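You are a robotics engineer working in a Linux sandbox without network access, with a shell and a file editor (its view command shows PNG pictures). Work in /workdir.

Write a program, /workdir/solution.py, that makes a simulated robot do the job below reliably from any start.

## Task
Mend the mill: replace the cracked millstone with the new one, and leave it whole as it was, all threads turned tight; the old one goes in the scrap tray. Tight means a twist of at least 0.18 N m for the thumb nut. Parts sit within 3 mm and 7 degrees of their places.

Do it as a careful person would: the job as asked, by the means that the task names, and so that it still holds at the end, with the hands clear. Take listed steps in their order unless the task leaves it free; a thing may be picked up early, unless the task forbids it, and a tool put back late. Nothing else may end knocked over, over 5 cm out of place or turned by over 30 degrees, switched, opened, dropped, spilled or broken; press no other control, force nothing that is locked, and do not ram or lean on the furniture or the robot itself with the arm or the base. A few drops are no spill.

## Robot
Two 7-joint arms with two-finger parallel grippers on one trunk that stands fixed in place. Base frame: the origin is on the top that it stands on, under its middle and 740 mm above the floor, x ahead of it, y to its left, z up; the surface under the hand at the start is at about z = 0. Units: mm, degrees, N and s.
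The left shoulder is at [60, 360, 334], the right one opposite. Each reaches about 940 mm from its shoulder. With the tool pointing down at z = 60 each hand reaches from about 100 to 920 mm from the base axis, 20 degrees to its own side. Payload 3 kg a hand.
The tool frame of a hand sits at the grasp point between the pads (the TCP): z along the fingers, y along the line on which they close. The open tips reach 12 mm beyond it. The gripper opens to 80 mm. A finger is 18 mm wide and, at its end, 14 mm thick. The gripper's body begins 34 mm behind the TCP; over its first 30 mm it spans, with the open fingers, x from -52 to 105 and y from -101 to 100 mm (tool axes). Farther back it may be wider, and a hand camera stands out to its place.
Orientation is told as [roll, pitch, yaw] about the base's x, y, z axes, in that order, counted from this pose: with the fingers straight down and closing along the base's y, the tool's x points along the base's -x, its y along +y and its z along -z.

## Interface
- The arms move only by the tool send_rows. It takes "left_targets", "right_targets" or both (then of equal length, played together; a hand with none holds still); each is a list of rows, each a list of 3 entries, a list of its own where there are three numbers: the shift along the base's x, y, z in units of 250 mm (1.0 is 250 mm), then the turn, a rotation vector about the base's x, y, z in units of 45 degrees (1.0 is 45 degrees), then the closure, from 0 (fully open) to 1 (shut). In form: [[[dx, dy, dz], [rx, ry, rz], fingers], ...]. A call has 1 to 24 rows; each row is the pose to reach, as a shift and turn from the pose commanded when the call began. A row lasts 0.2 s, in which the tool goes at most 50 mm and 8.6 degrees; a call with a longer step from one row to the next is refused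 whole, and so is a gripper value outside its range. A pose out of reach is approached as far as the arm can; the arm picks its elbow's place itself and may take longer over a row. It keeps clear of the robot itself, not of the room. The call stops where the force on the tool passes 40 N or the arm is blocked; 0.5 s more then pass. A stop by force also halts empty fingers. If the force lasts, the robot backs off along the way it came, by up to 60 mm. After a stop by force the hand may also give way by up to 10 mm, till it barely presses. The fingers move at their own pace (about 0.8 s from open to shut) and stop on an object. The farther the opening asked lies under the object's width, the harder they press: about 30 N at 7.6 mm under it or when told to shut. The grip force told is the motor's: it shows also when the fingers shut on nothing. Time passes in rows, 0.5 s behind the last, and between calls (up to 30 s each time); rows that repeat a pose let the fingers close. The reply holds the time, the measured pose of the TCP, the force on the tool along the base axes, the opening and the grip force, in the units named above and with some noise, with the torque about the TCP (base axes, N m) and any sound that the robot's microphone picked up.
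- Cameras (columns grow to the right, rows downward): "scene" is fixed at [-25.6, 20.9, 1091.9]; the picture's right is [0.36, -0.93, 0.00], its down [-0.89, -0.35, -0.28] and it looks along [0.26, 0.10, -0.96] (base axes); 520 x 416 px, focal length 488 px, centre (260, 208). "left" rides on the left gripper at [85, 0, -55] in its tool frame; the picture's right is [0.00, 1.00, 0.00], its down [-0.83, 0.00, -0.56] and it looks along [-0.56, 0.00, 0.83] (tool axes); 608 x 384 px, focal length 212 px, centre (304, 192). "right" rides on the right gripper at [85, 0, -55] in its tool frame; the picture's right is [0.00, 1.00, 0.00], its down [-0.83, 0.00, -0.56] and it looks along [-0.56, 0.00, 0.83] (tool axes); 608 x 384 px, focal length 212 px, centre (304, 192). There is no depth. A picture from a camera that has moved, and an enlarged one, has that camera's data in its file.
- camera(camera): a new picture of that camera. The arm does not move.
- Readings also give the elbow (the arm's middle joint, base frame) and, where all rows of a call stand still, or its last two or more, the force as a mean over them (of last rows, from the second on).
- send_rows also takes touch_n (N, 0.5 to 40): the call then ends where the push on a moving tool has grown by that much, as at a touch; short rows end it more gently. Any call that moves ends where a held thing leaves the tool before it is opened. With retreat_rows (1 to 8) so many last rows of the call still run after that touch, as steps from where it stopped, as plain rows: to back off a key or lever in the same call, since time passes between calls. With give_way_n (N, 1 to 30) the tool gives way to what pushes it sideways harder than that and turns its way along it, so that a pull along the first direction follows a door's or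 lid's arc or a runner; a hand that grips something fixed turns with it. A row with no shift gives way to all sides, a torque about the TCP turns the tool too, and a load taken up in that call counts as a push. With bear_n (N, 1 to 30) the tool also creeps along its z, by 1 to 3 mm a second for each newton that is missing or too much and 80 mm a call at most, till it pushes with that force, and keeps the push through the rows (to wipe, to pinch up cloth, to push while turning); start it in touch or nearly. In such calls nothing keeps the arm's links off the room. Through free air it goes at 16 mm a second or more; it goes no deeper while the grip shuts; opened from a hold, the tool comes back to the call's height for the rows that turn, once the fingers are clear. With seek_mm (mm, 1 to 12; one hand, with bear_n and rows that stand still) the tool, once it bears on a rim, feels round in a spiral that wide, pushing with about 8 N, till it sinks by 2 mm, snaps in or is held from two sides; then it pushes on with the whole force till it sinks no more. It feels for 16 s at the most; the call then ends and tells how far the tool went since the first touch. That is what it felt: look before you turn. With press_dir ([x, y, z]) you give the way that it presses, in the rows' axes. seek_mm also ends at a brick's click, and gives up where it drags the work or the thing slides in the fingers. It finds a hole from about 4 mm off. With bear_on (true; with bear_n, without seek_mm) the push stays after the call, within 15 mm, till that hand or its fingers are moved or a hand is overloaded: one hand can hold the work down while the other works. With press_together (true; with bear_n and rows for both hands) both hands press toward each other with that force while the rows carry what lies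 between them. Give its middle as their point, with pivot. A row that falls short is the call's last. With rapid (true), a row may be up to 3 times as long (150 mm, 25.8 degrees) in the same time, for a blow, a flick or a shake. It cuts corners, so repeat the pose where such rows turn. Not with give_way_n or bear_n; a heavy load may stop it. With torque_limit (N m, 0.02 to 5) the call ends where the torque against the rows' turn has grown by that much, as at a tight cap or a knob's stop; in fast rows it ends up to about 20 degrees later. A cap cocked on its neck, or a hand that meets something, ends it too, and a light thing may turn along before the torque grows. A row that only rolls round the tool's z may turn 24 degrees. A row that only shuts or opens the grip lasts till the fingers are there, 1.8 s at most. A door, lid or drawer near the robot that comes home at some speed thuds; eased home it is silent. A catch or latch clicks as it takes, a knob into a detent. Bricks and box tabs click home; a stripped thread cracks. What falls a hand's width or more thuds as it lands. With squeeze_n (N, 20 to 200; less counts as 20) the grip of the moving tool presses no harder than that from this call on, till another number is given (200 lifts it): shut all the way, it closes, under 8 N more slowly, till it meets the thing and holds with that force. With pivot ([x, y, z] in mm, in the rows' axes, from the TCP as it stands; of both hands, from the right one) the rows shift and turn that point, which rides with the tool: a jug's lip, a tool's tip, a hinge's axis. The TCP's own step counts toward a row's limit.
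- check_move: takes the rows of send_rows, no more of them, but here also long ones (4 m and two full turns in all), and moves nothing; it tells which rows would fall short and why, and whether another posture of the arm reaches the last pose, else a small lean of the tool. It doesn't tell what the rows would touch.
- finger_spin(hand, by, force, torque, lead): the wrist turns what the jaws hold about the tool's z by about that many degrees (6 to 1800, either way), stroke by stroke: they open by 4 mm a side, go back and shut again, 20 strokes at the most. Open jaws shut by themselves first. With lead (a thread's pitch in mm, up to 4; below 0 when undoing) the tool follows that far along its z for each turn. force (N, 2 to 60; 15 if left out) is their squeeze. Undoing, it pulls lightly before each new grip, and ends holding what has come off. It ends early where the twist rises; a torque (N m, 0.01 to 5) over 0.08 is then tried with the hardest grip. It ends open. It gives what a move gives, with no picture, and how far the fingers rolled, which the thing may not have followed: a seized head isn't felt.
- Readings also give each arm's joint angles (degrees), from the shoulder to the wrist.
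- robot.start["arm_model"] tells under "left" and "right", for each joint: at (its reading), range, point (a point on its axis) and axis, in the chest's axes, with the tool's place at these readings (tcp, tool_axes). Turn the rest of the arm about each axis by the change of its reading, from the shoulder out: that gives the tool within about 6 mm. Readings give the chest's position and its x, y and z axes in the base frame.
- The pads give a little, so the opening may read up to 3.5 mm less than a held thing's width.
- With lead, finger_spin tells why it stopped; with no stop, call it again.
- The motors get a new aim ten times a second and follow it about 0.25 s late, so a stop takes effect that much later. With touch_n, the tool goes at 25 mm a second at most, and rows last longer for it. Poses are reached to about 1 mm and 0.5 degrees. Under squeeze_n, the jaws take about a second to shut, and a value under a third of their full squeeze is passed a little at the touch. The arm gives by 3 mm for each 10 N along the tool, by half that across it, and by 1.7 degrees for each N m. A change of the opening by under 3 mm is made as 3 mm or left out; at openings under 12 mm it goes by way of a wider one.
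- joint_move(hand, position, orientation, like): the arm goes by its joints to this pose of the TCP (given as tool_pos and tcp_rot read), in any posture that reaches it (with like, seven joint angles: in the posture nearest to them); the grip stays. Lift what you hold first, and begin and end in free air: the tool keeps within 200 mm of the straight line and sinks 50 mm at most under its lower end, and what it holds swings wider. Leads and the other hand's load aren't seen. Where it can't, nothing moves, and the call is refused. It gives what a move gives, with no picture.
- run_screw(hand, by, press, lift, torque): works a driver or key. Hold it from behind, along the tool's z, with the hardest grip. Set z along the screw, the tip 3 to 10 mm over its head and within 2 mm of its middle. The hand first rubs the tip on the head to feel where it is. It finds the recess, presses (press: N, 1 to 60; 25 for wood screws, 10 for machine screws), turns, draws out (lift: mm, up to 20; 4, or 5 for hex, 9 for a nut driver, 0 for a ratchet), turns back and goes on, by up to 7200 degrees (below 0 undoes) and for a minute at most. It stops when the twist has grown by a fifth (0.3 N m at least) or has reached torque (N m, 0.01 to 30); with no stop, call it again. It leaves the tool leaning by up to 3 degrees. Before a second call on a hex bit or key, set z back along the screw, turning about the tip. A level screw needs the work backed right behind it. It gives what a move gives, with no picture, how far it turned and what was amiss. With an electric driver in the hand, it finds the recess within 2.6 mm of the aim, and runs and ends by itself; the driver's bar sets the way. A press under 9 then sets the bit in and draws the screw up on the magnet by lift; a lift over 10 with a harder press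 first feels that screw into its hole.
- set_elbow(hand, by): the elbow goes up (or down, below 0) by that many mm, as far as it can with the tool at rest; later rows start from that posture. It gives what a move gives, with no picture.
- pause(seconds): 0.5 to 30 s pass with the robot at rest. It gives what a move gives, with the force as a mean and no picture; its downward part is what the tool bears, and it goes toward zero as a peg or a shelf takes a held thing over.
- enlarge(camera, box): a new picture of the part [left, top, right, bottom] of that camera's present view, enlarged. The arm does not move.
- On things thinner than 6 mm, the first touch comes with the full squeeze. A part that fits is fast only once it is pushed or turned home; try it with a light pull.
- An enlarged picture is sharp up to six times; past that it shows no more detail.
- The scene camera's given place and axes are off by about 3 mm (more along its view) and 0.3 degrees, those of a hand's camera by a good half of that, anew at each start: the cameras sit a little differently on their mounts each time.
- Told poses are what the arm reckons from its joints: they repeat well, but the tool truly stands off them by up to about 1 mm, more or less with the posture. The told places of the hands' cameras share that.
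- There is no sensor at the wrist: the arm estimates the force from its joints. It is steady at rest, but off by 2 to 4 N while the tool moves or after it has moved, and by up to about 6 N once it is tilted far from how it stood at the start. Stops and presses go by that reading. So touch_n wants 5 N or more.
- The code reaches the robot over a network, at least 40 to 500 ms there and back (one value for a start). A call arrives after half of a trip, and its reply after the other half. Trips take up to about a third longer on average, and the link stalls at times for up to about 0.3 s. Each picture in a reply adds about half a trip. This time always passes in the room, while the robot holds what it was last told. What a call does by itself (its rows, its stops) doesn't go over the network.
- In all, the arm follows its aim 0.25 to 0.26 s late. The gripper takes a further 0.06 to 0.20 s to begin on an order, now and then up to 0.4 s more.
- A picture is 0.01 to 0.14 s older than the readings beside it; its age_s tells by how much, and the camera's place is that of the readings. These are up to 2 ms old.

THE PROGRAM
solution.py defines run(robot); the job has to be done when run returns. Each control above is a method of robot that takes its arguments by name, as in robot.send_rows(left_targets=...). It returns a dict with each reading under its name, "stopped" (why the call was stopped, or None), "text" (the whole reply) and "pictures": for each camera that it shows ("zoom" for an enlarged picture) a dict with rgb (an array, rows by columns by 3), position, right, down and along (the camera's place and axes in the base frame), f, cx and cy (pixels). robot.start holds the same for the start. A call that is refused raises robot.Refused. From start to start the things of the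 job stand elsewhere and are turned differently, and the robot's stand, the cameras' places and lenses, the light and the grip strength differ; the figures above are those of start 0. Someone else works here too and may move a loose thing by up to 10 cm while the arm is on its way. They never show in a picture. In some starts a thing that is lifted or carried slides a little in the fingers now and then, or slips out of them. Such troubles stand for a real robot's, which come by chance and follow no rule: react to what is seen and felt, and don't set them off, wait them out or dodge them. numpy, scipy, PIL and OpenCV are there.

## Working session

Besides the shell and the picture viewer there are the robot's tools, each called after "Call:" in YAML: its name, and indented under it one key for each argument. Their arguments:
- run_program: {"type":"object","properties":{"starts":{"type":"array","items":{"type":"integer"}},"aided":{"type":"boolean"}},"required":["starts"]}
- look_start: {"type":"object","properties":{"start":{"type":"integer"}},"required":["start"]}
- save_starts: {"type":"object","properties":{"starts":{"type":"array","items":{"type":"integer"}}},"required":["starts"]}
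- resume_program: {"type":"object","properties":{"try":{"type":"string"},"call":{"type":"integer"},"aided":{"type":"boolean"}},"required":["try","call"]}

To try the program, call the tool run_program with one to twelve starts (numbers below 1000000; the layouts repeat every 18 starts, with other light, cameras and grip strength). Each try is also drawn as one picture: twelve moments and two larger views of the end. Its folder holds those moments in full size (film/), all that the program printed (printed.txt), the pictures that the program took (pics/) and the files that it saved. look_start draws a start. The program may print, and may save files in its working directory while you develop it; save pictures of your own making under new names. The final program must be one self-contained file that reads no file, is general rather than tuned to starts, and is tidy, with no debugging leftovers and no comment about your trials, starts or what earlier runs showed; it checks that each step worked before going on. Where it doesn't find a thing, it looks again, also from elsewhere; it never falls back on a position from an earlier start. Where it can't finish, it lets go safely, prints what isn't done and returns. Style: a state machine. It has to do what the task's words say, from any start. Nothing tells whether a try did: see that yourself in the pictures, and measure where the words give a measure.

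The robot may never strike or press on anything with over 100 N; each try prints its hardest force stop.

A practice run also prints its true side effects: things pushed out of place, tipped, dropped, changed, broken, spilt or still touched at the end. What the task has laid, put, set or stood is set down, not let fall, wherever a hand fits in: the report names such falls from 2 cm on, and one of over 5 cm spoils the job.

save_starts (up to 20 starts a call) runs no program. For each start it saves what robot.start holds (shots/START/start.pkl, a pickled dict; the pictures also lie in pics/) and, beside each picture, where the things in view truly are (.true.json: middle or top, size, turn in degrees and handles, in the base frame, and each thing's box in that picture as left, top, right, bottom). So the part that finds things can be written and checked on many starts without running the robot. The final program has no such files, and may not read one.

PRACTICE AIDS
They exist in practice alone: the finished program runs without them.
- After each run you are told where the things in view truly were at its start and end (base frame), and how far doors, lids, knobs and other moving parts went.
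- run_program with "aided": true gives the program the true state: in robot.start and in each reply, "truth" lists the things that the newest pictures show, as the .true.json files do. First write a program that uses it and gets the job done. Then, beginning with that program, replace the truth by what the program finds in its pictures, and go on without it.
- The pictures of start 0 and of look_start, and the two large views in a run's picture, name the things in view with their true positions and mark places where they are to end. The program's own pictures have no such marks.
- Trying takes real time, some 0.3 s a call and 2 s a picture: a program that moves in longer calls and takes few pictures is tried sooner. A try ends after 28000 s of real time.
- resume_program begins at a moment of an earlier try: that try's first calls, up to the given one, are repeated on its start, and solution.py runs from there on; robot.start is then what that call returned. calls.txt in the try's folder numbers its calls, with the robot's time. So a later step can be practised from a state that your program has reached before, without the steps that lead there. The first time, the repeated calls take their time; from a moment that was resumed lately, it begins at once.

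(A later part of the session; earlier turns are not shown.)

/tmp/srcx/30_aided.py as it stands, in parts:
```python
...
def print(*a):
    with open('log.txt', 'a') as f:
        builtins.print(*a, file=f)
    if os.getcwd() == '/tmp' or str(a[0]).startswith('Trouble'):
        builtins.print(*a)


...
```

Call:
run_program:
  starts: [1012,1013,1014,1015,1016,1017,1018,1019,1020,1021,1022,1023]

```text
start 1012: the program ran to its end; ended at 414 s after 232 calls; force stops 0; side effects: none; picture: runs/063_start1012/film.png
truly, at the start (base frame, mm): new millstone middle [289.0, 137.0, 8.0], turned -145.0 degrees; runner stone middle [360.0, 0.0, 107.0], turned -90.0 degrees; mill crank middle [360.0, -39.0, 142.0], turned -90.0 degrees; thumb nut middle [360.0, 0.0, 145.0], turned -90.0 degrees; cracked millstone middle [360.0, 0.0, 72.0], turned -90.0 degrees; scrap tray top [437.0, -177.0, 4.0], turned -108.0 degrees; leaflet middle [492.0, 354.0, 133.0], turned -78.0 degrees; scrap tray middle [437.0, -177.0, 15.0], turned -108.0 degrees
truly, at the end (base frame, mm): new millstone middle [360.0, 0.0, 72.0], turned 179.0 degrees; runner stone middle [360.0, 0.0, 106.0], turned -91.0 degrees; mill crank middle [359.0, -39.0, 142.0], turned -92.0 degrees; thumb nut middle [360.0, 0.0, 145.0], turned -106.0 degrees; cracked millstone middle [431.0, -178.0, 12.0], turned -158.0 degrees; scrap tray top [437.0, -177.0, 4.0], turned -108.0 degrees; scrap tray middle [437.0, -177.0, 15.0], turned -108.0 degrees; poppy seed mill middle [348.0, 0.0, 75.0], turned -91.0 degrees

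start 1013: the program ran to its end; ended at 448 s after 240 calls; force stops 0; side effects: none; picture: runs/063_start1013/film.png
truly, at the start (base frame, mm): new millstone middle [291.0, 219.0, 8.0], turned -81.0 degrees; runner stone middle [360.0, 0.0, 107.0], turned -90.0 degrees; mill crank middle [360.0, -39.0, 142.0], turned -90.0 degrees; thumb nut middle [360.0, 0.0, 145.0], turned -90.0 degrees; cracked millstone middle [360.0, 0.0, 72.0], turned -90.0 degrees; scrap tray top [374.0, -234.0, 4.0], turned -72.0 degrees; leaflet middle [570.0, 282.0, 133.0], turned -93.0 degrees; scrap tray middle [374.0, -234.0, 15.0], turned -72.0 degrees
truly, at the end (base frame, mm): new millstone middle [360.0, -1.0, 72.0], turned -90.0 degrees; runner stone middle [359.0, 0.0, 106.0], turned -90.0 degrees; mill crank middle [358.0, -39.0, 142.0], turned -92.0 degrees; thumb nut middle [360.0, 0.0, 145.0], turned -135.0 degrees; cracked millstone middle [371.0, -238.0, 12.0], turned -122.0 degrees; scrap tray top [374.0, -234.0, 4.0], turned -72.0 degrees; scrap tray middle [374.0, -234.0, 15.0], turned -72.0 degrees; poppy seed mill middle [348.0, 0.0, 75.0], turned -90.0 degrees

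start 1014: the program ran to its end; ended at 459 s after 258 calls; force stops 0; side effects: none; picture: runs/063_start1014/film.png
truly, at the start (base frame, mm): new millstone middle [285.0, 279.0, 8.0], turned -176.0 degrees; runner stone middle [210.0, 200.0, 107.0], turned -90.0 degrees; mill crank middle [210.0, 161.0, 142.0], turned -90.0 degrees; thumb nut middle [210.0, 200.0, 145.0], turned -90.0 degrees; cracked millstone middle [210.0, 200.0, 72.0], turned -90.0 degrees; scrap tray top [272.0, -111.0, 4.0], turned -104.0 degrees; leaflet middle [498.0, 404.0, 133.0], turned -92.0 degrees; scrap tray middle [272.0, -111.0, 15.0], turned -104.0 degrees
truly, at the end (base frame, mm): new millstone middle [210.0, 200.0, 72.0], turned 179.0 degrees; runner stone middle [210.0, 201.0, 106.0], turned -90.0 degrees; mill crank middle [210.0, 162.0, 142.0], turned -90.0 degrees; thumb nut middle [210.0, 200.0, 145.0], turned -141.0 degrees; cracked millstone middle [270.0, -111.0, 12.0], turned -131.0 degrees; scrap tray top [272.0, -111.0, 4.0], turned -104.0 degrees; scrap tray middle [272.0, -111.0, 15.0], turned -104.0 degrees

start 1015: the program ran to its end; ended at 439 s after 238 calls; force stops 1, the hardest at 40 N; side effects: none; picture: runs/063_start1015/film.png
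truly, at the start (base frame, mm): new millstone middle [381.0, 185.0, 8.0], turned -22.0 degrees; runner stone middle [310.0, 50.0, 107.0], turned -90.0 degrees; mill crank middle [310.0, 11.0, 142.0], turned -90.0 degrees; thumb nut middle [310.0, 50.0, 145.0], turned -90.0 degrees; cracked millstone middle [310.0, 50.0, 72.0], turned -90.0 degrees; scrap tray top [268.0, -128.0, 4.0], turned -116.0 degrees; leaflet middle [574.0, 289.0, 133.0], turned -93.0 degrees
truly, at the end (base frame, mm): new millstone middle [310.0, 50.0, 72.0], turned -1.0 degrees; runner stone middle [310.0, 50.0, 106.0], turned -90.0 degrees; mill crank middle [310.0, 11.0, 142.0], turned -90.0 degrees; thumb nut middle [310.0, 50.0, 145.0], turned -72.0 degrees; cracked millstone middle [264.0, -128.0, 12.0], turned -176.0 degrees; scrap tray top [268.0, -128.0, 4.0], turned -116.0 degrees; scrap tray middle [268.0, -128.0, 15.0], turned -116.0 degrees; poppy seed mill middle [298.0, 50.0, 75.0], turned -90.0 degrees

start 1016: the program ran to its end; ended at 468 s after 256 calls; force stops 0; side effects: none; picture: runs/063_start1016/film.png
truly, at the start (base frame, mm): new millstone middle [158.0, 193.0, 8.0], turned 56.0 degrees; runner stone middle [260.0, 200.0, 107.0], turned -90.0 degrees; mill crank middle [260.0, 161.0, 142.0], turned -90.0 degrees; thumb nut middle [260.0, 200.0, 145.0], turned -90.0 degrees; cracked millstone middle [260.0, 200.0, 72.0], turned -90.0 degrees; scrap tray top [353.0, -88.0, 4.0], turned -77.0 degrees; leaflet middle [471.0, 583.0, 133.0], turned -95.0 degrees
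truly, at the end (base frame, mm): new millstone middle [260.0, 200.0, 72.0], turned -2.0 degrees; runner stone middle [260.0, 200.0, 106.0], turned -90.0 degrees; mill crank middle [259.0, 161.0, 142.0], turned -91.0 degrees; thumb nut middle [260.0, 200.0, 145.0], turned -131.0 degrees; cracked millstone middle [353.0, -88.0, 12.0], turned -86.0 degrees; scrap tray top [353.0, -88.0, 4.0], turned -77.0 degrees; scrap tray middle [353.0, -88.0, 15.0], turned -77.0 degrees; poppy seed mill middle [248.0, 200.0, 75.0], turned -90.0 degrees

start 1017: the program ran to its end; ended at 409 s after 235 calls; force stops 0; side effects: none; picture: runs/063_start1017/film.png
truly, at the start (base frame, mm): new millstone middle [279.0, 247.0, 8.0], turned 121.0 degrees; runner stone middle [360.0, 0.0, 107.0], turned -90.0 degrees; mill crank middle [360.0, -39.0, 142.0], turned -90.0 degrees; thumb nut middle [360.0, 0.0, 145.0], turned -90.0 degrees; cracked millstone middle [360.0, 0.0, 72.0], turned -90.0 degrees; scrap tray top [358.0, -335.0, 4.0], turned -118.0 degrees; leaflet middle [547.0, 363.0, 133.0], turned -108.0 degrees; scrap tray middle [358.0, -335.0, 15.0], turned -118.0 degrees; poppy seed mill middle [348.0, 0.0, 75.0], turned -90.0 degrees
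truly, at the end (base frame, mm): new millstone middle [360.0, 0.0, 72.0], turned 90.0 degrees; runner stone middle [360.0, 0.0, 106.0], turned -90.0 degrees; mill crank middle [359.0, -39.0, 142.0], turned -92.0 degrees; thumb nut middle [360.0, 0.0, 145.0], turned -83.0 degrees; cracked millstone middle [355.0, -332.0, 12.0], turned 102.0 degrees; scrap tray top [358.0, -335.0, 4.0], turned -118.0 degrees; scrap tray middle [358.0, -335.0, 15.0], turned -118.0 degrees; poppy seed mill middle [348.0, 0.0, 75.0], turned -90.0 degrees

start 1018: the program ran to its end; ended at 418 s after 242 calls; force stops 0; side effects: none; picture: runs/063_start1018/film.png
truly, at the start (base frame, mm): new millstone middle [453.0, 109.0, 8.0], turned 54.0 degrees; runner stone middle [325.0, 99.0, 107.0], turned -135.0 degrees; mill crank middle [298.0, 71.0, 142.0], turned -135.0 degrees; thumb nut middle [325.0, 99.0, 145.0], turned -135.0 degrees; cracked millstone middle [325.0, 99.0, 72.0], turned -135.0 degrees; scrap tray top [164.0, -135.0, 4.0], turned -173.0 degrees; leaflet middle [726.0, 86.0, 133.0], turned -139.0 degrees
truly, at the end (base frame, mm): new millstone middle [325.0, 99.0, 72.0], turned 44.0 degrees; runner stone middle [325.0, 98.0, 106.0], turned -135.0 degrees; mill crank middle [298.0, 71.0, 142.0], turned -136.0 degrees; thumb nut middle [325.0, 99.0, 145.0], turned -128.0 degrees; cracked millstone middle [164.0, -140.0, 12.0], turned -68.0 degrees; scrap tray top [164.0, -135.0, 4.0], turned -173.0 degrees; scrap tray middle [164.0, -135.0, 15.0], turned -173.0 degrees

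start 1019: the program ran to its end; ended at 446 s after 241 calls; force stops 0; side effects: none; picture: runs/063_start1019/film.png
truly, at the start (base frame, mm): new millstone middle [184.0, 103.0, 8.0], turned -18.0 degrees; runner stone middle [219.0, -7.0, 107.0], turned -135.0 degrees; mill crank middle [192.0, -35.0, 142.0], turned -135.0 degrees; thumb nut middle [219.0, -7.0, 145.0], turned -135.0 degrees; cracked millstone middle [219.0, -7.0, 72.0], turned -135.0 degrees; leaflet middle [605.0, 151.0, 133.0], turned -136.0 degrees
truly, at the end (base frame, mm): new millstone middle [219.0, -7.0, 72.0], turned -44.0 degrees; runner stone middle [219.0, -8.0, 106.0], turned -135.0 degrees; mill crank middle [191.0, -35.0, 142.0], turned -135.0 degrees; thumb nut middle [219.0, -7.0, 145.0], turned -153.0 degrees; cracked millstone middle [128.0, -191.0, 12.0], turned -132.0 degrees; scrap tray top [118.0, -209.0, 4.0], turned -108.0 degrees; scrap tray middle [118.0, -209.0, 15.0], turned -108.0 degrees; poppy seed mill middle [210.0, 1.0, 75.0], turned -135.0 degrees

start 1020: the program ran to its end; ended at 422 s after 245 calls; force stops 0; side effects: none; picture: runs/063_start1020/film.png
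truly, at the start (base frame, mm): new millstone middle [206.0, 210.0, 8.0], turned -46.0 degrees; runner stone middle [310.0, 50.0, 107.0], turned -90.0 degrees; mill crank middle [310.0, 11.0, 142.0], turned -90.0 degrees; thumb nut middle [310.0, 50.0, 145.0], turned -90.0 degrees; cracked millstone middle [310.0, 50.0, 72.0], turned -90.0 degrees; scrap tray top [361.0, -248.0, 4.0], turned -99.0 degrees; leaflet middle [560.0, 278.0, 133.0], turned -102.0 degrees
truly, at the end (base frame, mm): new millstone middle [310.0, 50.0, 72.0], turned -1.0 degrees; runner stone middle [309.0, 50.0, 106.0], turned -90.0 degrees; mill crank middle [309.0, 11.0, 142.0], turned -91.0 degrees; thumb nut middle [310.0, 50.0, 145.0], turned -78.0 degrees; cracked millstone middle [357.0, -250.0, 12.0], turned -159.0 degrees; scrap tray top [361.0, -248.0, 4.0], turned -99.0 degrees; scrap tray middle [361.0, -248.0, 15.0], turned -99.0 degrees; poppy seed mill middle [298.0, 50.0, 75.0], turned -90.0 degrees

start 1021: the program ran to its end; ended at 424 s after 235 calls; force stops 0; side effects: none; picture: runs/063_start1021/film.png
truly, at the start (base frame, mm): new millstone middle [279.0, 191.0, 8.0], turned -56.0 degrees; runner stone middle [255.0, 28.0, 107.0], turned -135.0 degrees; mill crank middle [227.0, 1.0, 142.0], turned -135.0 degrees; thumb nut middle [255.0, 28.0, 145.0], turned -135.0 degrees; cracked millstone middle [255.0, 28.0, 72.0], turned -135.0 degrees; scrap tray top [101.0, -99.0, 4.0], turned -107.0 degrees; leaflet middle [596.0, 25.0, 133.0], turned -149.0 degrees
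truly, at the end (base frame, mm): new millstone middle [255.0, 28.0, 72.0], turned -47.0 degrees; runner stone middle [255.0, 28.0, 106.0], turned -135.0 degrees; mill crank middle [227.0, 0.0, 142.0], turned -135.0 degrees; thumb nut middle [255.0, 28.0, 145.0], turned -117.0 degrees; cracked millstone middle [99.0, -98.0, 12.0], turned 69.0 degrees; scrap tray top [101.0, -99.0, 4.0], turned -107.0 degrees; scrap tray middle [101.0, -99.0, 15.0], turned -107.0 degrees; poppy seed mill middle [246.0, 37.0, 75.0], turned -135.0 degrees

start 1022: the program ran to its end; ended at 437 s after 242 calls; force stops 0; side effects: none; picture: runs/063_start1022/film.png
truly, at the start (base frame, mm): new millstone middle [303.0, 411.0, 8.0], turned -108.0 degrees; runner stone middle [260.0, 150.0, 107.0], turned -90.0 degrees; mill crank middle [260.0, 111.0, 142.0], turned -90.0 degrees; thumb nut middle [260.0, 150.0, 145.0], turned -90.0 degrees; cracked millstone middle [260.0, 150.0, 72.0], turned -90.0 degrees; scrap tray top [258.0, -25.0, 4.0], turned -109.0 degrees; leaflet middle [501.0, 503.0, 133.0], turned -90.0 degrees
truly, at the end (base frame, mm): new millstone middle [260.0, 149.0, 72.0], turned -90.0 degrees; runner stone middle [260.0, 150.0, 106.0], turned -90.0 degrees; mill crank middle [260.0, 111.0, 142.0], turned -91.0 degrees; thumb nut middle [260.0, 149.0, 145.0], turned -75.0 degrees; cracked millstone middle [265.0, -28.0, 12.0], turned -119.0 degrees; scrap tray top [258.0, -25.0, 4.0], turned -109.0 degrees; scrap tray middle [258.0, -25.0, 15.0], turned -109.0 degrees; poppy seed mill middle [248.0, 149.0, 75.0], turned -90.0 degrees

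start 1023: the program ran to its end; ended at 514 s after 292 calls; force stops 0; side effects: none; picture: runs/063_start1023/film.png
truly, at the start (base frame, mm): new millstone middle [218.0, 188.0, 8.0], turned -90.0 degrees; runner stone middle [310.0, 150.0, 107.0], turned -90.0 degrees; mill crank middle [310.0, 111.0, 142.0], turned -90.0 degrees; thumb nut middle [310.0, 150.0, 145.0], turned -90.0 degrees; cracked millstone middle [310.0, 150.0, 72.0], turned -90.0 degrees; scrap tray top [194.0, -96.0, 4.0], turned -127.0 degrees; leaflet middle [440.0, 484.0, 133.0], turned -105.0 degrees; poppy seed mill middle [298.0, 150.0, 75.0], turned -90.0 degrees
truly, at the end (base frame, mm): new millstone middle [310.0, 150.0, 72.0], turned 0.0 degrees; runner stone middle [310.0, 150.0, 106.0], turned -90.0 degrees; mill crank middle [310.0, 111.0, 142.0], turned -91.0 degrees; thumb nut middle [310.0, 150.0, 145.0], turned -136.0 degrees; cracked millstone middle [199.0, -100.0, 12.0], turned -67.0 degrees; scrap tray top [194.0, -96.0, 4.0], turned -127.0 degrees; scrap tray middle [194.0, -96.0, 15.0], turned -127.0 degrees
```

```bash
cd /workdir; cmp solution.py old/solution_063.py && echo same; ls runs/063_start1015; for s in $(seq 1012 1023); do d=runs/063_start$s; echo "$s printed=[$(cat $d/printed.txt 2>/dev/null)] cameras: $(grep ' camera' $d/calls.txt | awk '{printf "%s(%ss) ",$1,$2}') spins: $(grep -c finger_spin $d/calls.txt)"; done; awk '{printf "%s:%s:%s  ",$1,$2,substr($4,1,4)}' runs/063_start1015/calls.txt; echo; cat dev/sheet.py
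```

```text
same
calls.txt
film
film.png
pics
printed.txt
solution.py
1012 printed=[] cameras: 3(4.2s) 8(13.7s) 10(15.4s)  spins: 2
1013 printed=[] cameras: 2(3.6s) 7(13.8s) 9(16.4s) 148(250.2s)  spins: 2
1014 printed=[] cameras: 2(1.4s) 7(9.4s) 9(11.1s) 139(216.7s)  spins: 3
1015 printed=[] cameras: 2(2.6s) 7(12.2s) 10(15.0s) 73(139.3s) 144(245.2s) 186(305.6s)  spins: 2
1016 printed=[] cameras: 2(1.4s) 7(9.5s) 9(11.5s) 130(221.6s)  spins: 3
1017 printed=[] cameras: 2(2.5s) 7(12.0s) 9(13.8s)  spins: 2
1018 printed=[] cameras: 3(3.1s) 8(11.6s) 10(13.5s) 146(224.0s)  spins: 3
1019 printed=[] cameras: 2(2.9s) 7(13.2s) 9(15.3s)  spins: 2
1020 printed=[] cameras: 2(2.5s) 7(11.9s) 9(13.7s)  spins: 2
1021 printed=[] cameras: 2(3.2s) 7(13.3s) 9(15.3s)  spins: 2
1022 printed=[] cameras: 2(1.5s) 7(9.4s) 9(11.2s)  spins: 3
1023 printed=[] cameras: 2(2.7s) 7(11.9s) 9(13.9s) 125(214.5s) 137(229.2s) 180(291.1s)  spins: 3
1:2.4:send  2:2.6:came  3:5.5:join  4:8.0:join  5:9.5:join  6:12.0:send  7:12.2:came  8:14.0:send  9:14.8:send  10:15.0:came  11:32.2:enla  12:34.1:enla  13:34.9:chec  14:37.3:send  15:38.2:send  16:38.4:enla  17:38.7:chec  18:42.8:send  19:43.0:enla  20:43.3:chec  21:46.4:send  22:46.6:enla  23:48.5:chec  24:50.2:send  25:50.4:enla  26:51.7:send  27:53.8:send  28:53.9:chec  29:54.1:chec  30:55.2:send  31:57.8:send  32:59.1:send  33:62.5:send  34:63.6:send  35:67.1:send  36:68.2:send  37:71.4:send  38:72.5:send  39:76.0:send  40:77.1:send  41:80.5:send  42:81.5:send  43:85.0:send  44:86.1:send  45:89.4:send  46:90.7:send  47:94.2:send  48:95.3:send  49:98.5:send  50:99.8:send  51:103.3:send  52:104.4:send  53:107.6:send  54:108.7:send  55:112.2:send  56:113.5:send  57:116.7:send  58:117.8:send  59:121.3:send  60:122.3:send  61:125.6:send  62:126.9:send  63:127.8:send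  64:129.3:send  65:129.5:enla  66:130.8:chec  67:133.2:send  68:134.3:send  69:136.2:send  70:137.6:send  71:138.7:send  72:138.8:enla  73:139.3:came  74:142.6:enla  75:146.1:chec  76:150.4:send  77:150.6:enla  78:151.8:send  79:153.9:send  80:155.7:send  81:157.6:send  82:157.8:enla  83:159.1:chec  84:161.7:send  85:162.8:send  86:164.8:send  87:165.9:send  88:167.1:send  89:167.2:enla  90:167.8:chec  91:170.1:send  92:170.2:enla  93:171.7:send  94:173.8:send  95:175.1:send  96:177.4:send  97:177.6:enla  98:179.1:chec  99:182.3:send  100:183.4:send  101:185.4:send  102:186.5:send  103:187.6:send  104:187.7:enla  105:188.4:chec  106:191.3:send  107:191.5:enla  108:193.1:send  109:195.2:send  110:196.8:send  111:199.7:send  112:199.8:enla  113:201.5:chec  114:204.8:send  115:205.0:enla  116:206.6:send  117:207.7:send  118:209.7:send  119:211.1:send  120:212.2:send  121:212.4:enla  122:212.8:enla  123:213.5:chec  124:218.0:send  125:218.2:enla  126:219.3:send  127:221.4:send  128:221.6:enla  129:223.6:send  130:225.7:send  131:225.9:enla  132:226.4:chec  133:229.3:send  134:229.4:enla  135:230.6:send  136:234.1:send  137:237.4:send  138:238.8:send  139:240.7:send  140:240.8:enla  141:241.4:chec  142:244.5:send  143:244.7:enla  144:245.2:came  145:248.8:enla  146:253.4:enla  147:253.9:enla  148:254.6:chec  149:256.0:send  150:256.2:enla  151:257.4:send  152:259.5:send  153:259.7:enla  154:261.4:send  155:263.4:send  156:263.6:enla  157:264.3:chec  158:267.4:send  159:267.6:enla  160:268.9:send  161:274.2:send  162:275.3:send  163:277.0:send  164:277.9:send  165:278.0:enla  166:278.7:chec  167:280.9:send  168:281.1:enla  169:282.3:send  170:284.4:send  171:284.6:enla  172:286.4:send  173:288.4:send  174:288.6:enla  175:289.1:chec  176:291.8:send  177:292.0:enla  178:293.4:send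  179:296.7:send  180:297.8:send  181:299.3:send  182:299.4:enla  183:300.2:chec  184:304.9:send  185:305.1:enla  186:305.6:came  187:309.0:enla  188:313.1:send  189:315.1:send  190:315.3:enla  191:316.9:send  192:319.0:send  193:319.1:enla  194:319.7:chec  195:322.4:send  196:322.5:enla  197:323.9:send  198:326.1:send  199:326.3:chec  200:326.5:chec  201:329.4:send  202:330.6:send  203:334.1:send  204:335.2:send  205:338.5:send  206:339.6:send  207:343.1:send  208:344.6:send  209:349.5:send  210:350.6:send  211:354.0:send  212:355.3:send  213:358.6:send  214:359.7:send  215:363.2:send  216:364.4:send  217:367.9:send  218:369.1:send  219:372.6:send  220:373.7:send  221:377.2:send  222:378.7:send  223:382.2:send  224:383.3:send  225:386.6:send  226:387.8:send  227:390.3:send  228:418.5:fing  229:430.9:fing  230:431.9:send  231:433.0:send  232:433.3:chec  233:434.9:send  234:435.1:enla  235:435.9:chec  236:438.1:send  237:438.3:enla  238:438.9:enla  
"""sheet.py run first last [cols]: contact sheet of a try's own pictures, with call numbers and times"""
import sys,glob,os,json,cv2,numpy as np
d='/workdir/runs/'+sys.argv[1]; a,b=int(sys.argv[2]),int(sys.argv[3]); cols=int(sys.argv[4]) if len(sys.argv)>4 else 8
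F=sorted((f for f in glob.glob(d+'/pics/*.png') if not os.path.basename(f).startswith('000_')),key=lambda f:int(os.path.basename(f).split('_')[0]))
C=[l.split() for l in open(d+'/calls.txt') if l.split()[3] in ('camera','enlarge')]
w=1920//cols; h=w*384//608; ims=[]
for f,c in zip(F,C):
    if a<=int(c[0])<=b:
        im=cv2.resize(cv2.imread(f),(w,h),interpolation=cv2.INTER_AREA); im=(255*(im/255.)**.8).astype(np.uint8)
        cv2.putText(im,f'c{c[0]} {float(c[1]):.0f}s',(3,13),0,.45,(0,0,0),3); cv2.putText(im,f'c{c[0]} {float(c[1]):.0f}s',(3,13),0,.45,(255,255,255),1); ims.append(im)
print(len(F),len(C),len(ims))
cv2.imwrite('/workdir/m.png',np.vstack([np.hstack((ims+[0*ims[0]]*cols)[k:k+cols]) for k in range(0,len(ims),cols)]))
```

View /workdir/runs/063_start1015/film.png

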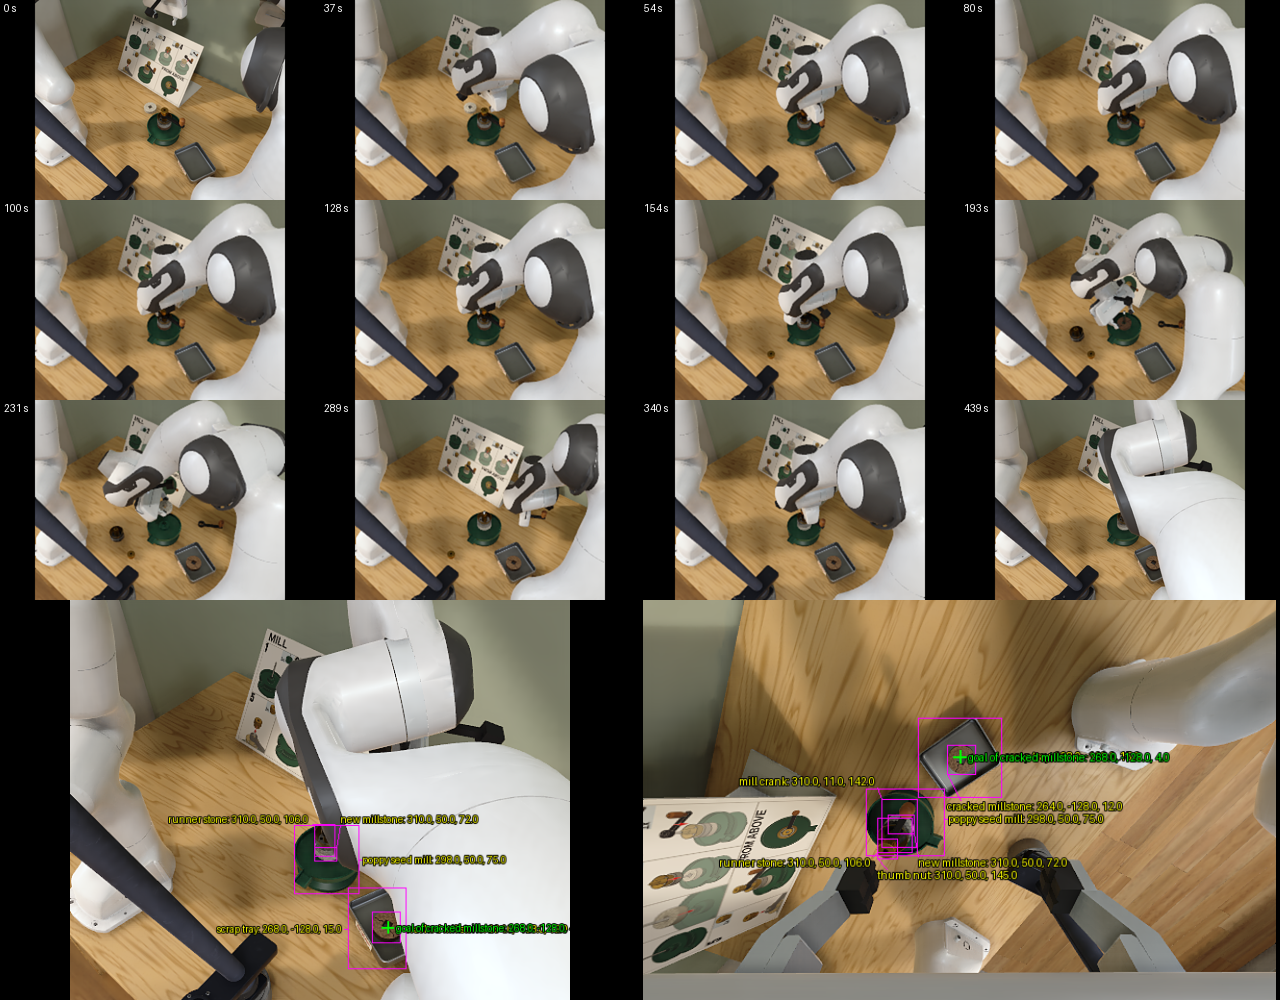

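```bash
cd /workdir && sed -n '/^class Arm/,/def postures/p' src/10_arm.py | head -150; cat runs/063_start1015/pics/00[0-3]*.json | head -60; ls runs/063_start1015/pics | head -8; ls runs/063_start1015/film
```

```text
class Arm:
    """One arm: its readings, its kinematics and its straight moves."""

    DOWN = np.diag([-1., 1., -1.])

    def __init__(self, robot, hand):
        self.robot, self.hand = robot, hand
        self.side = 1 if hand == 'right' else -1
        model, chest = robot.start['arm_model'][hand], np.array(robot.start['chest position'])
        self.rest, self.limits = np.array(model['at']), np.array(model['range'])
        self.pivots, self.axes = np.array(model['point']) + chest, np.array(model['axis'])
        self.axes /= length(self.axes)[:, None]
        self.rest_tcp = np.array(model['tcp']) + chest
        self.rest_axes = Rotation.from_matrix(np.array(model['tool_axes']).T).as_matrix()
        self.shoulder = self.pivots[0]
        self.opening = 80.
        self.held = self.grip = None
        self.read(robot.start)

    def read(self, reply, aim=None):
        """Take in a reply; the aim is kept as the commanded pose where the arm reached it."""
        self.stopped = reply['stopped'] or ''
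        self.width, self.elbow = reply[self.hand + '_width'], np.array(reply[self.hand + '_elbow'])
        position = np.array(reply[self.hand + '_tool_pos'])
        self.turned = Rotation.from_euler('xyz', reply[self.hand + '_tcp_rot'], degrees=True).as_matrix()
        wound = self.azimuth(position) - self.side * reply[self.hand + '_joint angles'][6]
        yaw = wound + wrap(bearing(self.turned[:, 1]) - 90 - wound)
        self.pose = at(position, position[2], yaw, np.degrees(np.arctan2(-self.turned[2, 0], self.turned[2, 2])))
        self.arrived = aim is not None and not self.stopped and self.near(aim)
        self.aim, self.aim_turned = (aim, rotation(aim)) if self.arrived else (self.pose, self.turned)

    def near(self, pose):
        miss = self.pose - pose
        return length(miss[:3]) < 3.5 and length(miss[3:]) < 2.5

    def holds(self):
        return bool(self.held) and self.width > self.grip.width - 4.5 and 'left the tool' not in self.stopped

    def azimuth(self, point):
        return bearing(point[..., :2] - self.shoulder[:2])

    def unwound(self, pose):
        """The pose with its yaw counted within the wrist's range, or None."""
        middle = self.azimuth(pose) + self.side * 45
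        off = wrap(pose[3] - middle)
        return at(pose, pose[2], middle + off, pose[4]) if abs(off) < 170 else None

    def rows(self, poses):
        rows, last = [], np.zeros(3)
        for pose in poses:
            turn = Rotation.from_matrix(rotation(pose) @ self.aim_turned.T).as_rotvec(degrees=True)
            if turn @ last < -90 ** 2 / 2:
                turn *= 1 - 360 / length(turn)
            rows.append([((pose[:3] - self.aim[:3]) / 250).tolist(), (turn / 45).tolist(), 1 - self.opening / 80])
            last = turn
        return {self.hand + '_targets': rows}

    def send(self, poses, **options):
        self.read(self.robot.send_rows(**self.rows(poses), **options), poses[-1])
        if self.held and not self.holds():
            raise Trouble(f'the {self.held} slipped out of the fingers')
        return self.arrived

    def move(self, *waypoints, step=45, turn=8, **options):
        """Go through the waypoints; False where a stop came first or the arm fell short."""
        poses = between(self.aim, waypoints, step, turn)
        return all(self.send(part, **options) for part in np.array_split(poses, (len(poses) + 23) // 24))

    def go(self, *waypoints, **options):
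        """Go through free air, and take out what a touch has left between aim and pose."""
        self.move(*waypoints, **options)
        if not self.stopped and 1.2 < length((self.pose - waypoints[-1])[:3]) < 12:
            self.aim, self.aim_turned = self.pose, self.turned
            self.move(waypoints[-1])
        if not (self.arrived and self.near(waypoints[-1])):
            raise Trouble(f'the {self.hand} hand did not get through: {self.stopped or "it fell short"}')

    def feel(self, *waypoints, force=7):
        """Creep through the waypoints; True where the hand touched something."""
        return not self.move(*waypoints, step=4, turn=4, touch_n=force)

    def jaws(self, opening):
        self.opening = float(np.clip(opening, 0, 80))
        self.send([self.aim])

    def release(self):
        self.held = self.grip = None
        self.jaws(self.width + 14)

    def raise_elbow(self):
        self.read(self.robot.set_elbow(hand=self.hand, by=100), self.aim)

    def can_follow(self, waypoints):
        try:
            reply = self.robot.check_move(**self.rows(between(self.aim, waypoints, 400, 45)))
        except self.robot.Refused:
            return False
        return not any('fall short' in key for key in reply)

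    def forward(self, joints):
        """TCP, tool axes and the joints' points and axes, for many postures at once."""
        turned, shift = np.tile(np.eye(3), (len(joints), 1, 1)), np.zeros((len(joints), 3))
        points, axes = [], []
        for pivot, axis, angle in zip(self.pivots, self.axes, np.radians(joints - self.rest).T):
            points.append(turned @ pivot + shift)
            axes.append(turned @ axis)
            k, angle = np.cross(np.eye(3), axis), angle[:, None, None]
            turned = turned @ (np.eye(3) + np.sin(angle) * k + (1 - np.cos(angle)) * k @ k)
            shift = points[-1] - turned @ pivot
        return turned @ self.rest_tcp + shift, turned @ self.rest_axes, np.stack(points, 1), np.stack(axes, 1)

    def postures(self, poses):
{"position": [492.3, 260.5, 402.7], "right": [-0.0, 1.0, 0.0001], "down": [0.8272, -0.0001, 0.5619], "along": [0.5619, 0.0002, -0.8272], "f": 211.9, "cx": 304.0, "cy": 192.0, "age_s": 0.029}{"position": [529.6, -196.8, 465.4], "right": [-0.0007, 1.0, 0.0005], "down": [0.8269, 0.0003, 0.5624], "along": [0.5624, 0.0008, -0.8269], "f": 211.9, "cx": 304.0, "cy": 192.0, "age_s": 0.018}{"position": [-182.4, -310.4, 873.8], "right": [0.6121, -0.7908, 0.0], "down": [-0.5789, -0.4482, -0.6811], "along": [0.5386, 0.417, -0.7321], "f": 509.5, "cx": 260.0, "cy": 208.0, "age_s": 0.088}{"position": [243.8, 520.8, 575.8], "right": [0.0005, 1.0, -0.0013], "down": [0.8262, 0.0004, 0.5633], "along": [0.5633, -0.0014, -0.8262], "f": 211.9, "cx": 304.0, "cy": 192.0, "age_s": 0.039}000_left.json
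000_left.png
000_right.json
000_right.png
000_scene.json
000_scene.png
002_left.json
002_left.png
00_0s.png
01_37s.png
02_54s.png
03_80s.png
04_100s.png
05_128s.png
06_154s.png
07_193s.png
08_231s.png
09_289s.png
10_340s.png
11_439s.png
```

```bash
cd /workdir && cat > solution.py <<'E'
def run(robot):
    print(robot.start.get('stopped'))
    print(robot.start.get('text'))
E
```

```text
(no output)
```

Call:
resume_program:
  try: "063_start1015"
  call: 209

```text
start 1015: the program ran to its end; ended at 350 s after 0 calls; force stops 1, the hardest at 40 N; side effects: mill nut is still touched; picture: runs/064_start1015/film.png
truly, at the start (base frame, mm): new millstone middle [381.0, 185.0, 8.0], turned -22.0 degrees; runner stone middle [310.0, 50.0, 107.0], turned -90.0 degrees; mill crank middle [310.0, 11.0, 142.0], turned -90.0 degrees; thumb nut middle [310.0, 50.0, 145.0], turned -90.0 degrees; cracked millstone middle [310.0, 50.0, 72.0], turned -90.0 degrees; scrap tray top [268.0, -128.0, 4.0], turned -116.0 degrees; leaflet middle [574.0, 289.0, 133.0], turned -93.0 degrees
truly, at the end (base frame, mm): new millstone middle [310.0, 50.0, 72.0], turned -1.0 degrees; runner stone middle [310.0, 50.0, 107.0], turned -90.0 degrees; mill crank middle [311.0, 10.0, 140.0], turned -90.0 degrees; thumb nut middle [310.0, 50.0, 150.0], turned -131.0 degrees; cracked millstone middle [264.0, -128.0, 12.0], turned -176.0 degrees; scrap tray top [268.0, -128.0, 4.0], turned -116.0 degrees; poppy seed mill middle [298.0, 50.0, 75.0], turned -90.0 degrees; scrap tray middle [268.0, -128.0, 15.0], turned -116.0 degrees; leaflet middle [574.0, 289.0, 133.0], turned -93.0 degrees
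None
time: 349.5
left_tool_pos: [-279.3, 700.0, 369.7]
left_tcp_rot: [0.1, -0.1, 134.9]
left_contact_force: [0.0, 0.9, 0.8]
left_moment: [0.12, 0.11, 0.09]
left_width: 79.9
left_grip_force: 0.0
left_joint angles: [-126.2, -13.3, -8.1, 127.6, -2.1, 65.5, 1.6]
left_elbow: [46.9, 358.0, 660.1]
right_tool_pos: [309.8, 50.4, 155.8]
right_tcp_rot: [0.1, -0.3, -36.5]
right_contact_force: [-0.9, -0.6, 2.0]
right_moment: [0.05, -0.01, -0.18]
right_width: 29.3
right_grip_force: 39.7
right_joint angles: [36.1, 6.3, 22.2, 141.2, -4.9, 33.0, 98.7]
right_elbow: [131.0, -269.8, 640.0]
right joints allow a turn about the tool's z of: [20.0, -340.0]
chest position: [0.0, 0.2, 333.8]
chest axes: [[1.0, 0.0, 0.0], [0.0, 1.0, 0.0], [0.0, 0.0, 1.0]]
stops so far: 1, the hardest at 40 N
```

```bash
cd /workdir && cp old/solution_063.py solution.py && cmp solution.py runs/063_start1015/solution.py && echo restored; cat runs/064_start1015/printed.txt
```

```text
restored
None
time: 349.5
left_tool_pos: [-279.3, 700.0, 369.7]
left_tcp_rot: [0.1, -0.1, 134.9]
left_contact_force: [0.0, 0.9, 0.8]
left_moment: [0.12, 0.11, 0.09]
left_width: 79.9
left_grip_force: 0.0
left_joint angles: [-126.2, -13.3, -8.1, 127.6, -2.1, 65.5, 1.6]
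left_elbow: [46.9, 358.0, 660.1]
right_tool_pos: [309.8, 50.4, 155.8]
right_tcp_rot: [0.1, -0.3, -36.5]
right_contact_force: [-0.9, -0.6, 2.0]
right_moment: [0.05, -0.01, -0.18]
right_width: 29.3
right_grip_force: 39.7
right_joint angles: [36.1, 6.3, 22.2, 141.2, -4.9, 33.0, 98.7]
right_elbow: [131.0, -269.8, 640.0]
right joints allow a turn about the tool's z of: [20.0, -340.0]
chest position: [0.0, 0.2, 333.8]
chest axes: [[1.0, 0.0, 0.0], [0.0, 1.0, 0.0], [0.0, 0.0, 1.0]]
stops so far: 1, the hardest at 40 N
```

```bash
cd /workdir && python - <<'E'
import subprocess,cv2,numpy as np
rows=[]
for s,a,b in ((1013,130,156),(1014,118,146),(1015,64,76),(1015,139,151),(1015,181,191),(1016,118,140),(1018,130,152),(1023,112,146),(1023,164,188)):
    subprocess.run(['python','dev/sheet.py',f'063_start{s}',str(a),str(b),'10'],capture_output=True)
    im=cv2.imread('m.png'); cv2.putText(im,str(s),(3,112),0,.6,(0,255,255),2); rows.append(im)
    print(s,' '.join(f'{l.split()[0]}:{float(l.split()[1]):.0f}:{l.split()[3][:4]}' for l in open(f'runs/063_start{s}/calls.txt') if a<=int(l.split()[0])<=b))
cv2.imwrite('m0.png',np.vstack(rows))
E
```

```text
1013 130:222:send 131:222:enla 132:223:chec 133:226:send 134:226:enla 135:228:send 136:228:send 137:232:send 138:235:send 139:235:enla 140:241:send 141:242:send 142:244:send 143:246:send 144:246:enla 145:246:chec 146:250:send 147:250:enla 148:250:came 149:254:enla 150:258:enla 151:259:chec 152:262:send 153:262:enla 154:264:send 155:266:send 156:266:enla
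1014 118:192:send 119:193:send 120:194:send 121:194:enla 122:194:enla 123:196:chec 124:199:send 125:199:enla 126:200:send 127:202:send 128:202:enla 129:204:send 130:206:send 131:206:enla 132:208:chec 133:212:send 134:213:send 135:213:chec 136:214:send 137:215:chec 138:217:send 139:217:came 140:220:enla 141:222:chec 142:224:send 143:224:enla 144:225:send 145:227:send 146:227:enla
1015 64:129:send 65:130:enla 66:131:chec 67:133:send 68:134:send 69:136:send 70:138:send 71:139:send 72:139:enla 73:139:came 74:143:enla 75:146:chec 76:150:send
1015 139:241:send 140:241:enla 141:241:chec 142:244:send 143:245:enla 144:245:came 145:249:enla 146:253:enla 147:254:enla 148:255:chec 149:256:send 150:256:enla 151:257:send
1015 181:299:send 182:299:enla 183:300:chec 184:305:send 185:305:enla 186:306:came 187:309:enla 188:313:send 189:315:send 190:315:enla 191:317:send
1016 118:206:send 119:207:send 120:209:send 121:210:send 122:212:send 123:212:enla 124:213:chec 125:213:chec 126:214:chec 127:216:chec 128:221:send 129:221:enla 130:222:came 131:223:enla 132:224:send 133:226:send 134:228:send 135:231:send 136:232:send 137:233:send 138:235:send 139:235:enla 140:236:enla
1018 130:205:send 131:207:send 132:207:enla 133:207:chec 134:210:send 135:210:enla 136:211:send 137:214:send 138:217:send 139:218:send 140:220:send 141:220:enla 142:220:chec 143:223:send 144:223:enla 145:224:enla 146:224:came 147:227:enla 148:232:enla 149:232:enla 150:233:enla 151:233:enla 152:233:enla
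1023 112:199:send 113:199:enla 114:200:send 115:202:send 116:202:send 117:204:send 118:206:send 119:207:send 120:207:enla 121:207:enla 122:212:chec 123:214:send 124:214:enla 125:214:came 126:216:enla 127:216:enla 128:217:enla 129:218:send 130:220:send 131:222:send 132:225:send 133:226:send 134:227:send 135:229:send 136:229:enla 137:229:came 138:230:enla 139:230:enla 140:231:enla 141:231:chec 142:235:send 143:236:send 144:236:enla 145:236:enla 146:237:send
1023 164:273:chec 165:276:send 166:276:enla 167:277:send 168:279:send 169:280:enla 170:281:send 171:283:send 172:283:enla 173:284:chec 174:285:send 175:286:send 176:287:chec 177:288:send 178:288:chec 179:291:send 180:291:came 181:298:enla 182:302:chec 183:304:send 184:305:enla 185:306:send 186:308:send 187:308:enla 188:310:send
```

View /workdir/m0.png

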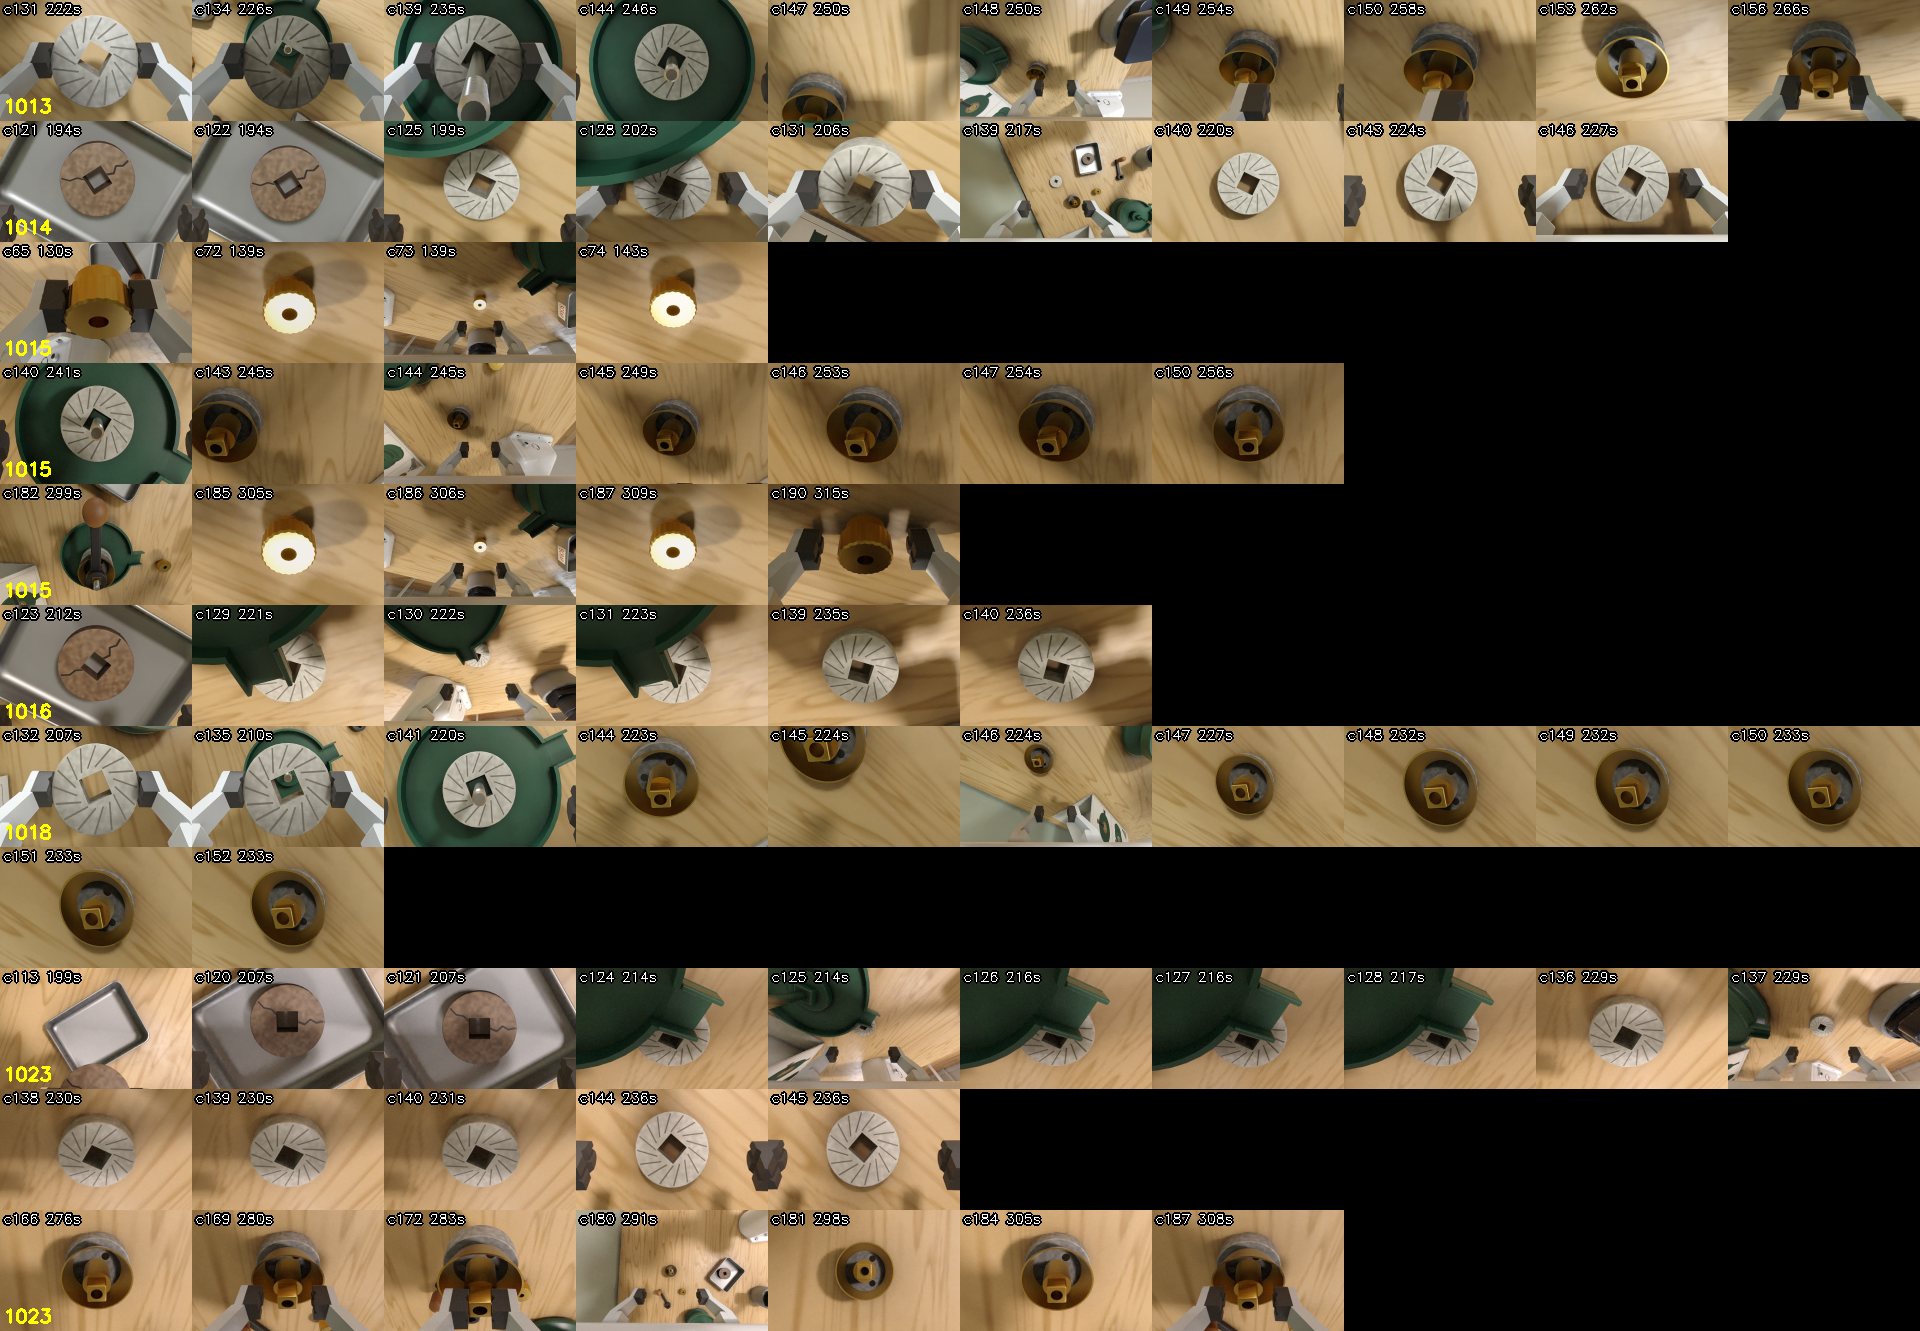

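```bash
cd /workdir && cmp solution.py runs/063_start1023/solution.py && python -m py_compile solution.py && echo "final = tested build"; grep -nE "open\(|pickle|truth|start ?[0-9]{2,}|print\(" solution.py
```

```text
final = tested build
1858:            print(f"Not done: {'; '.join(left) or 'the last check'}.  Last trouble: {self.trouble}.")
```

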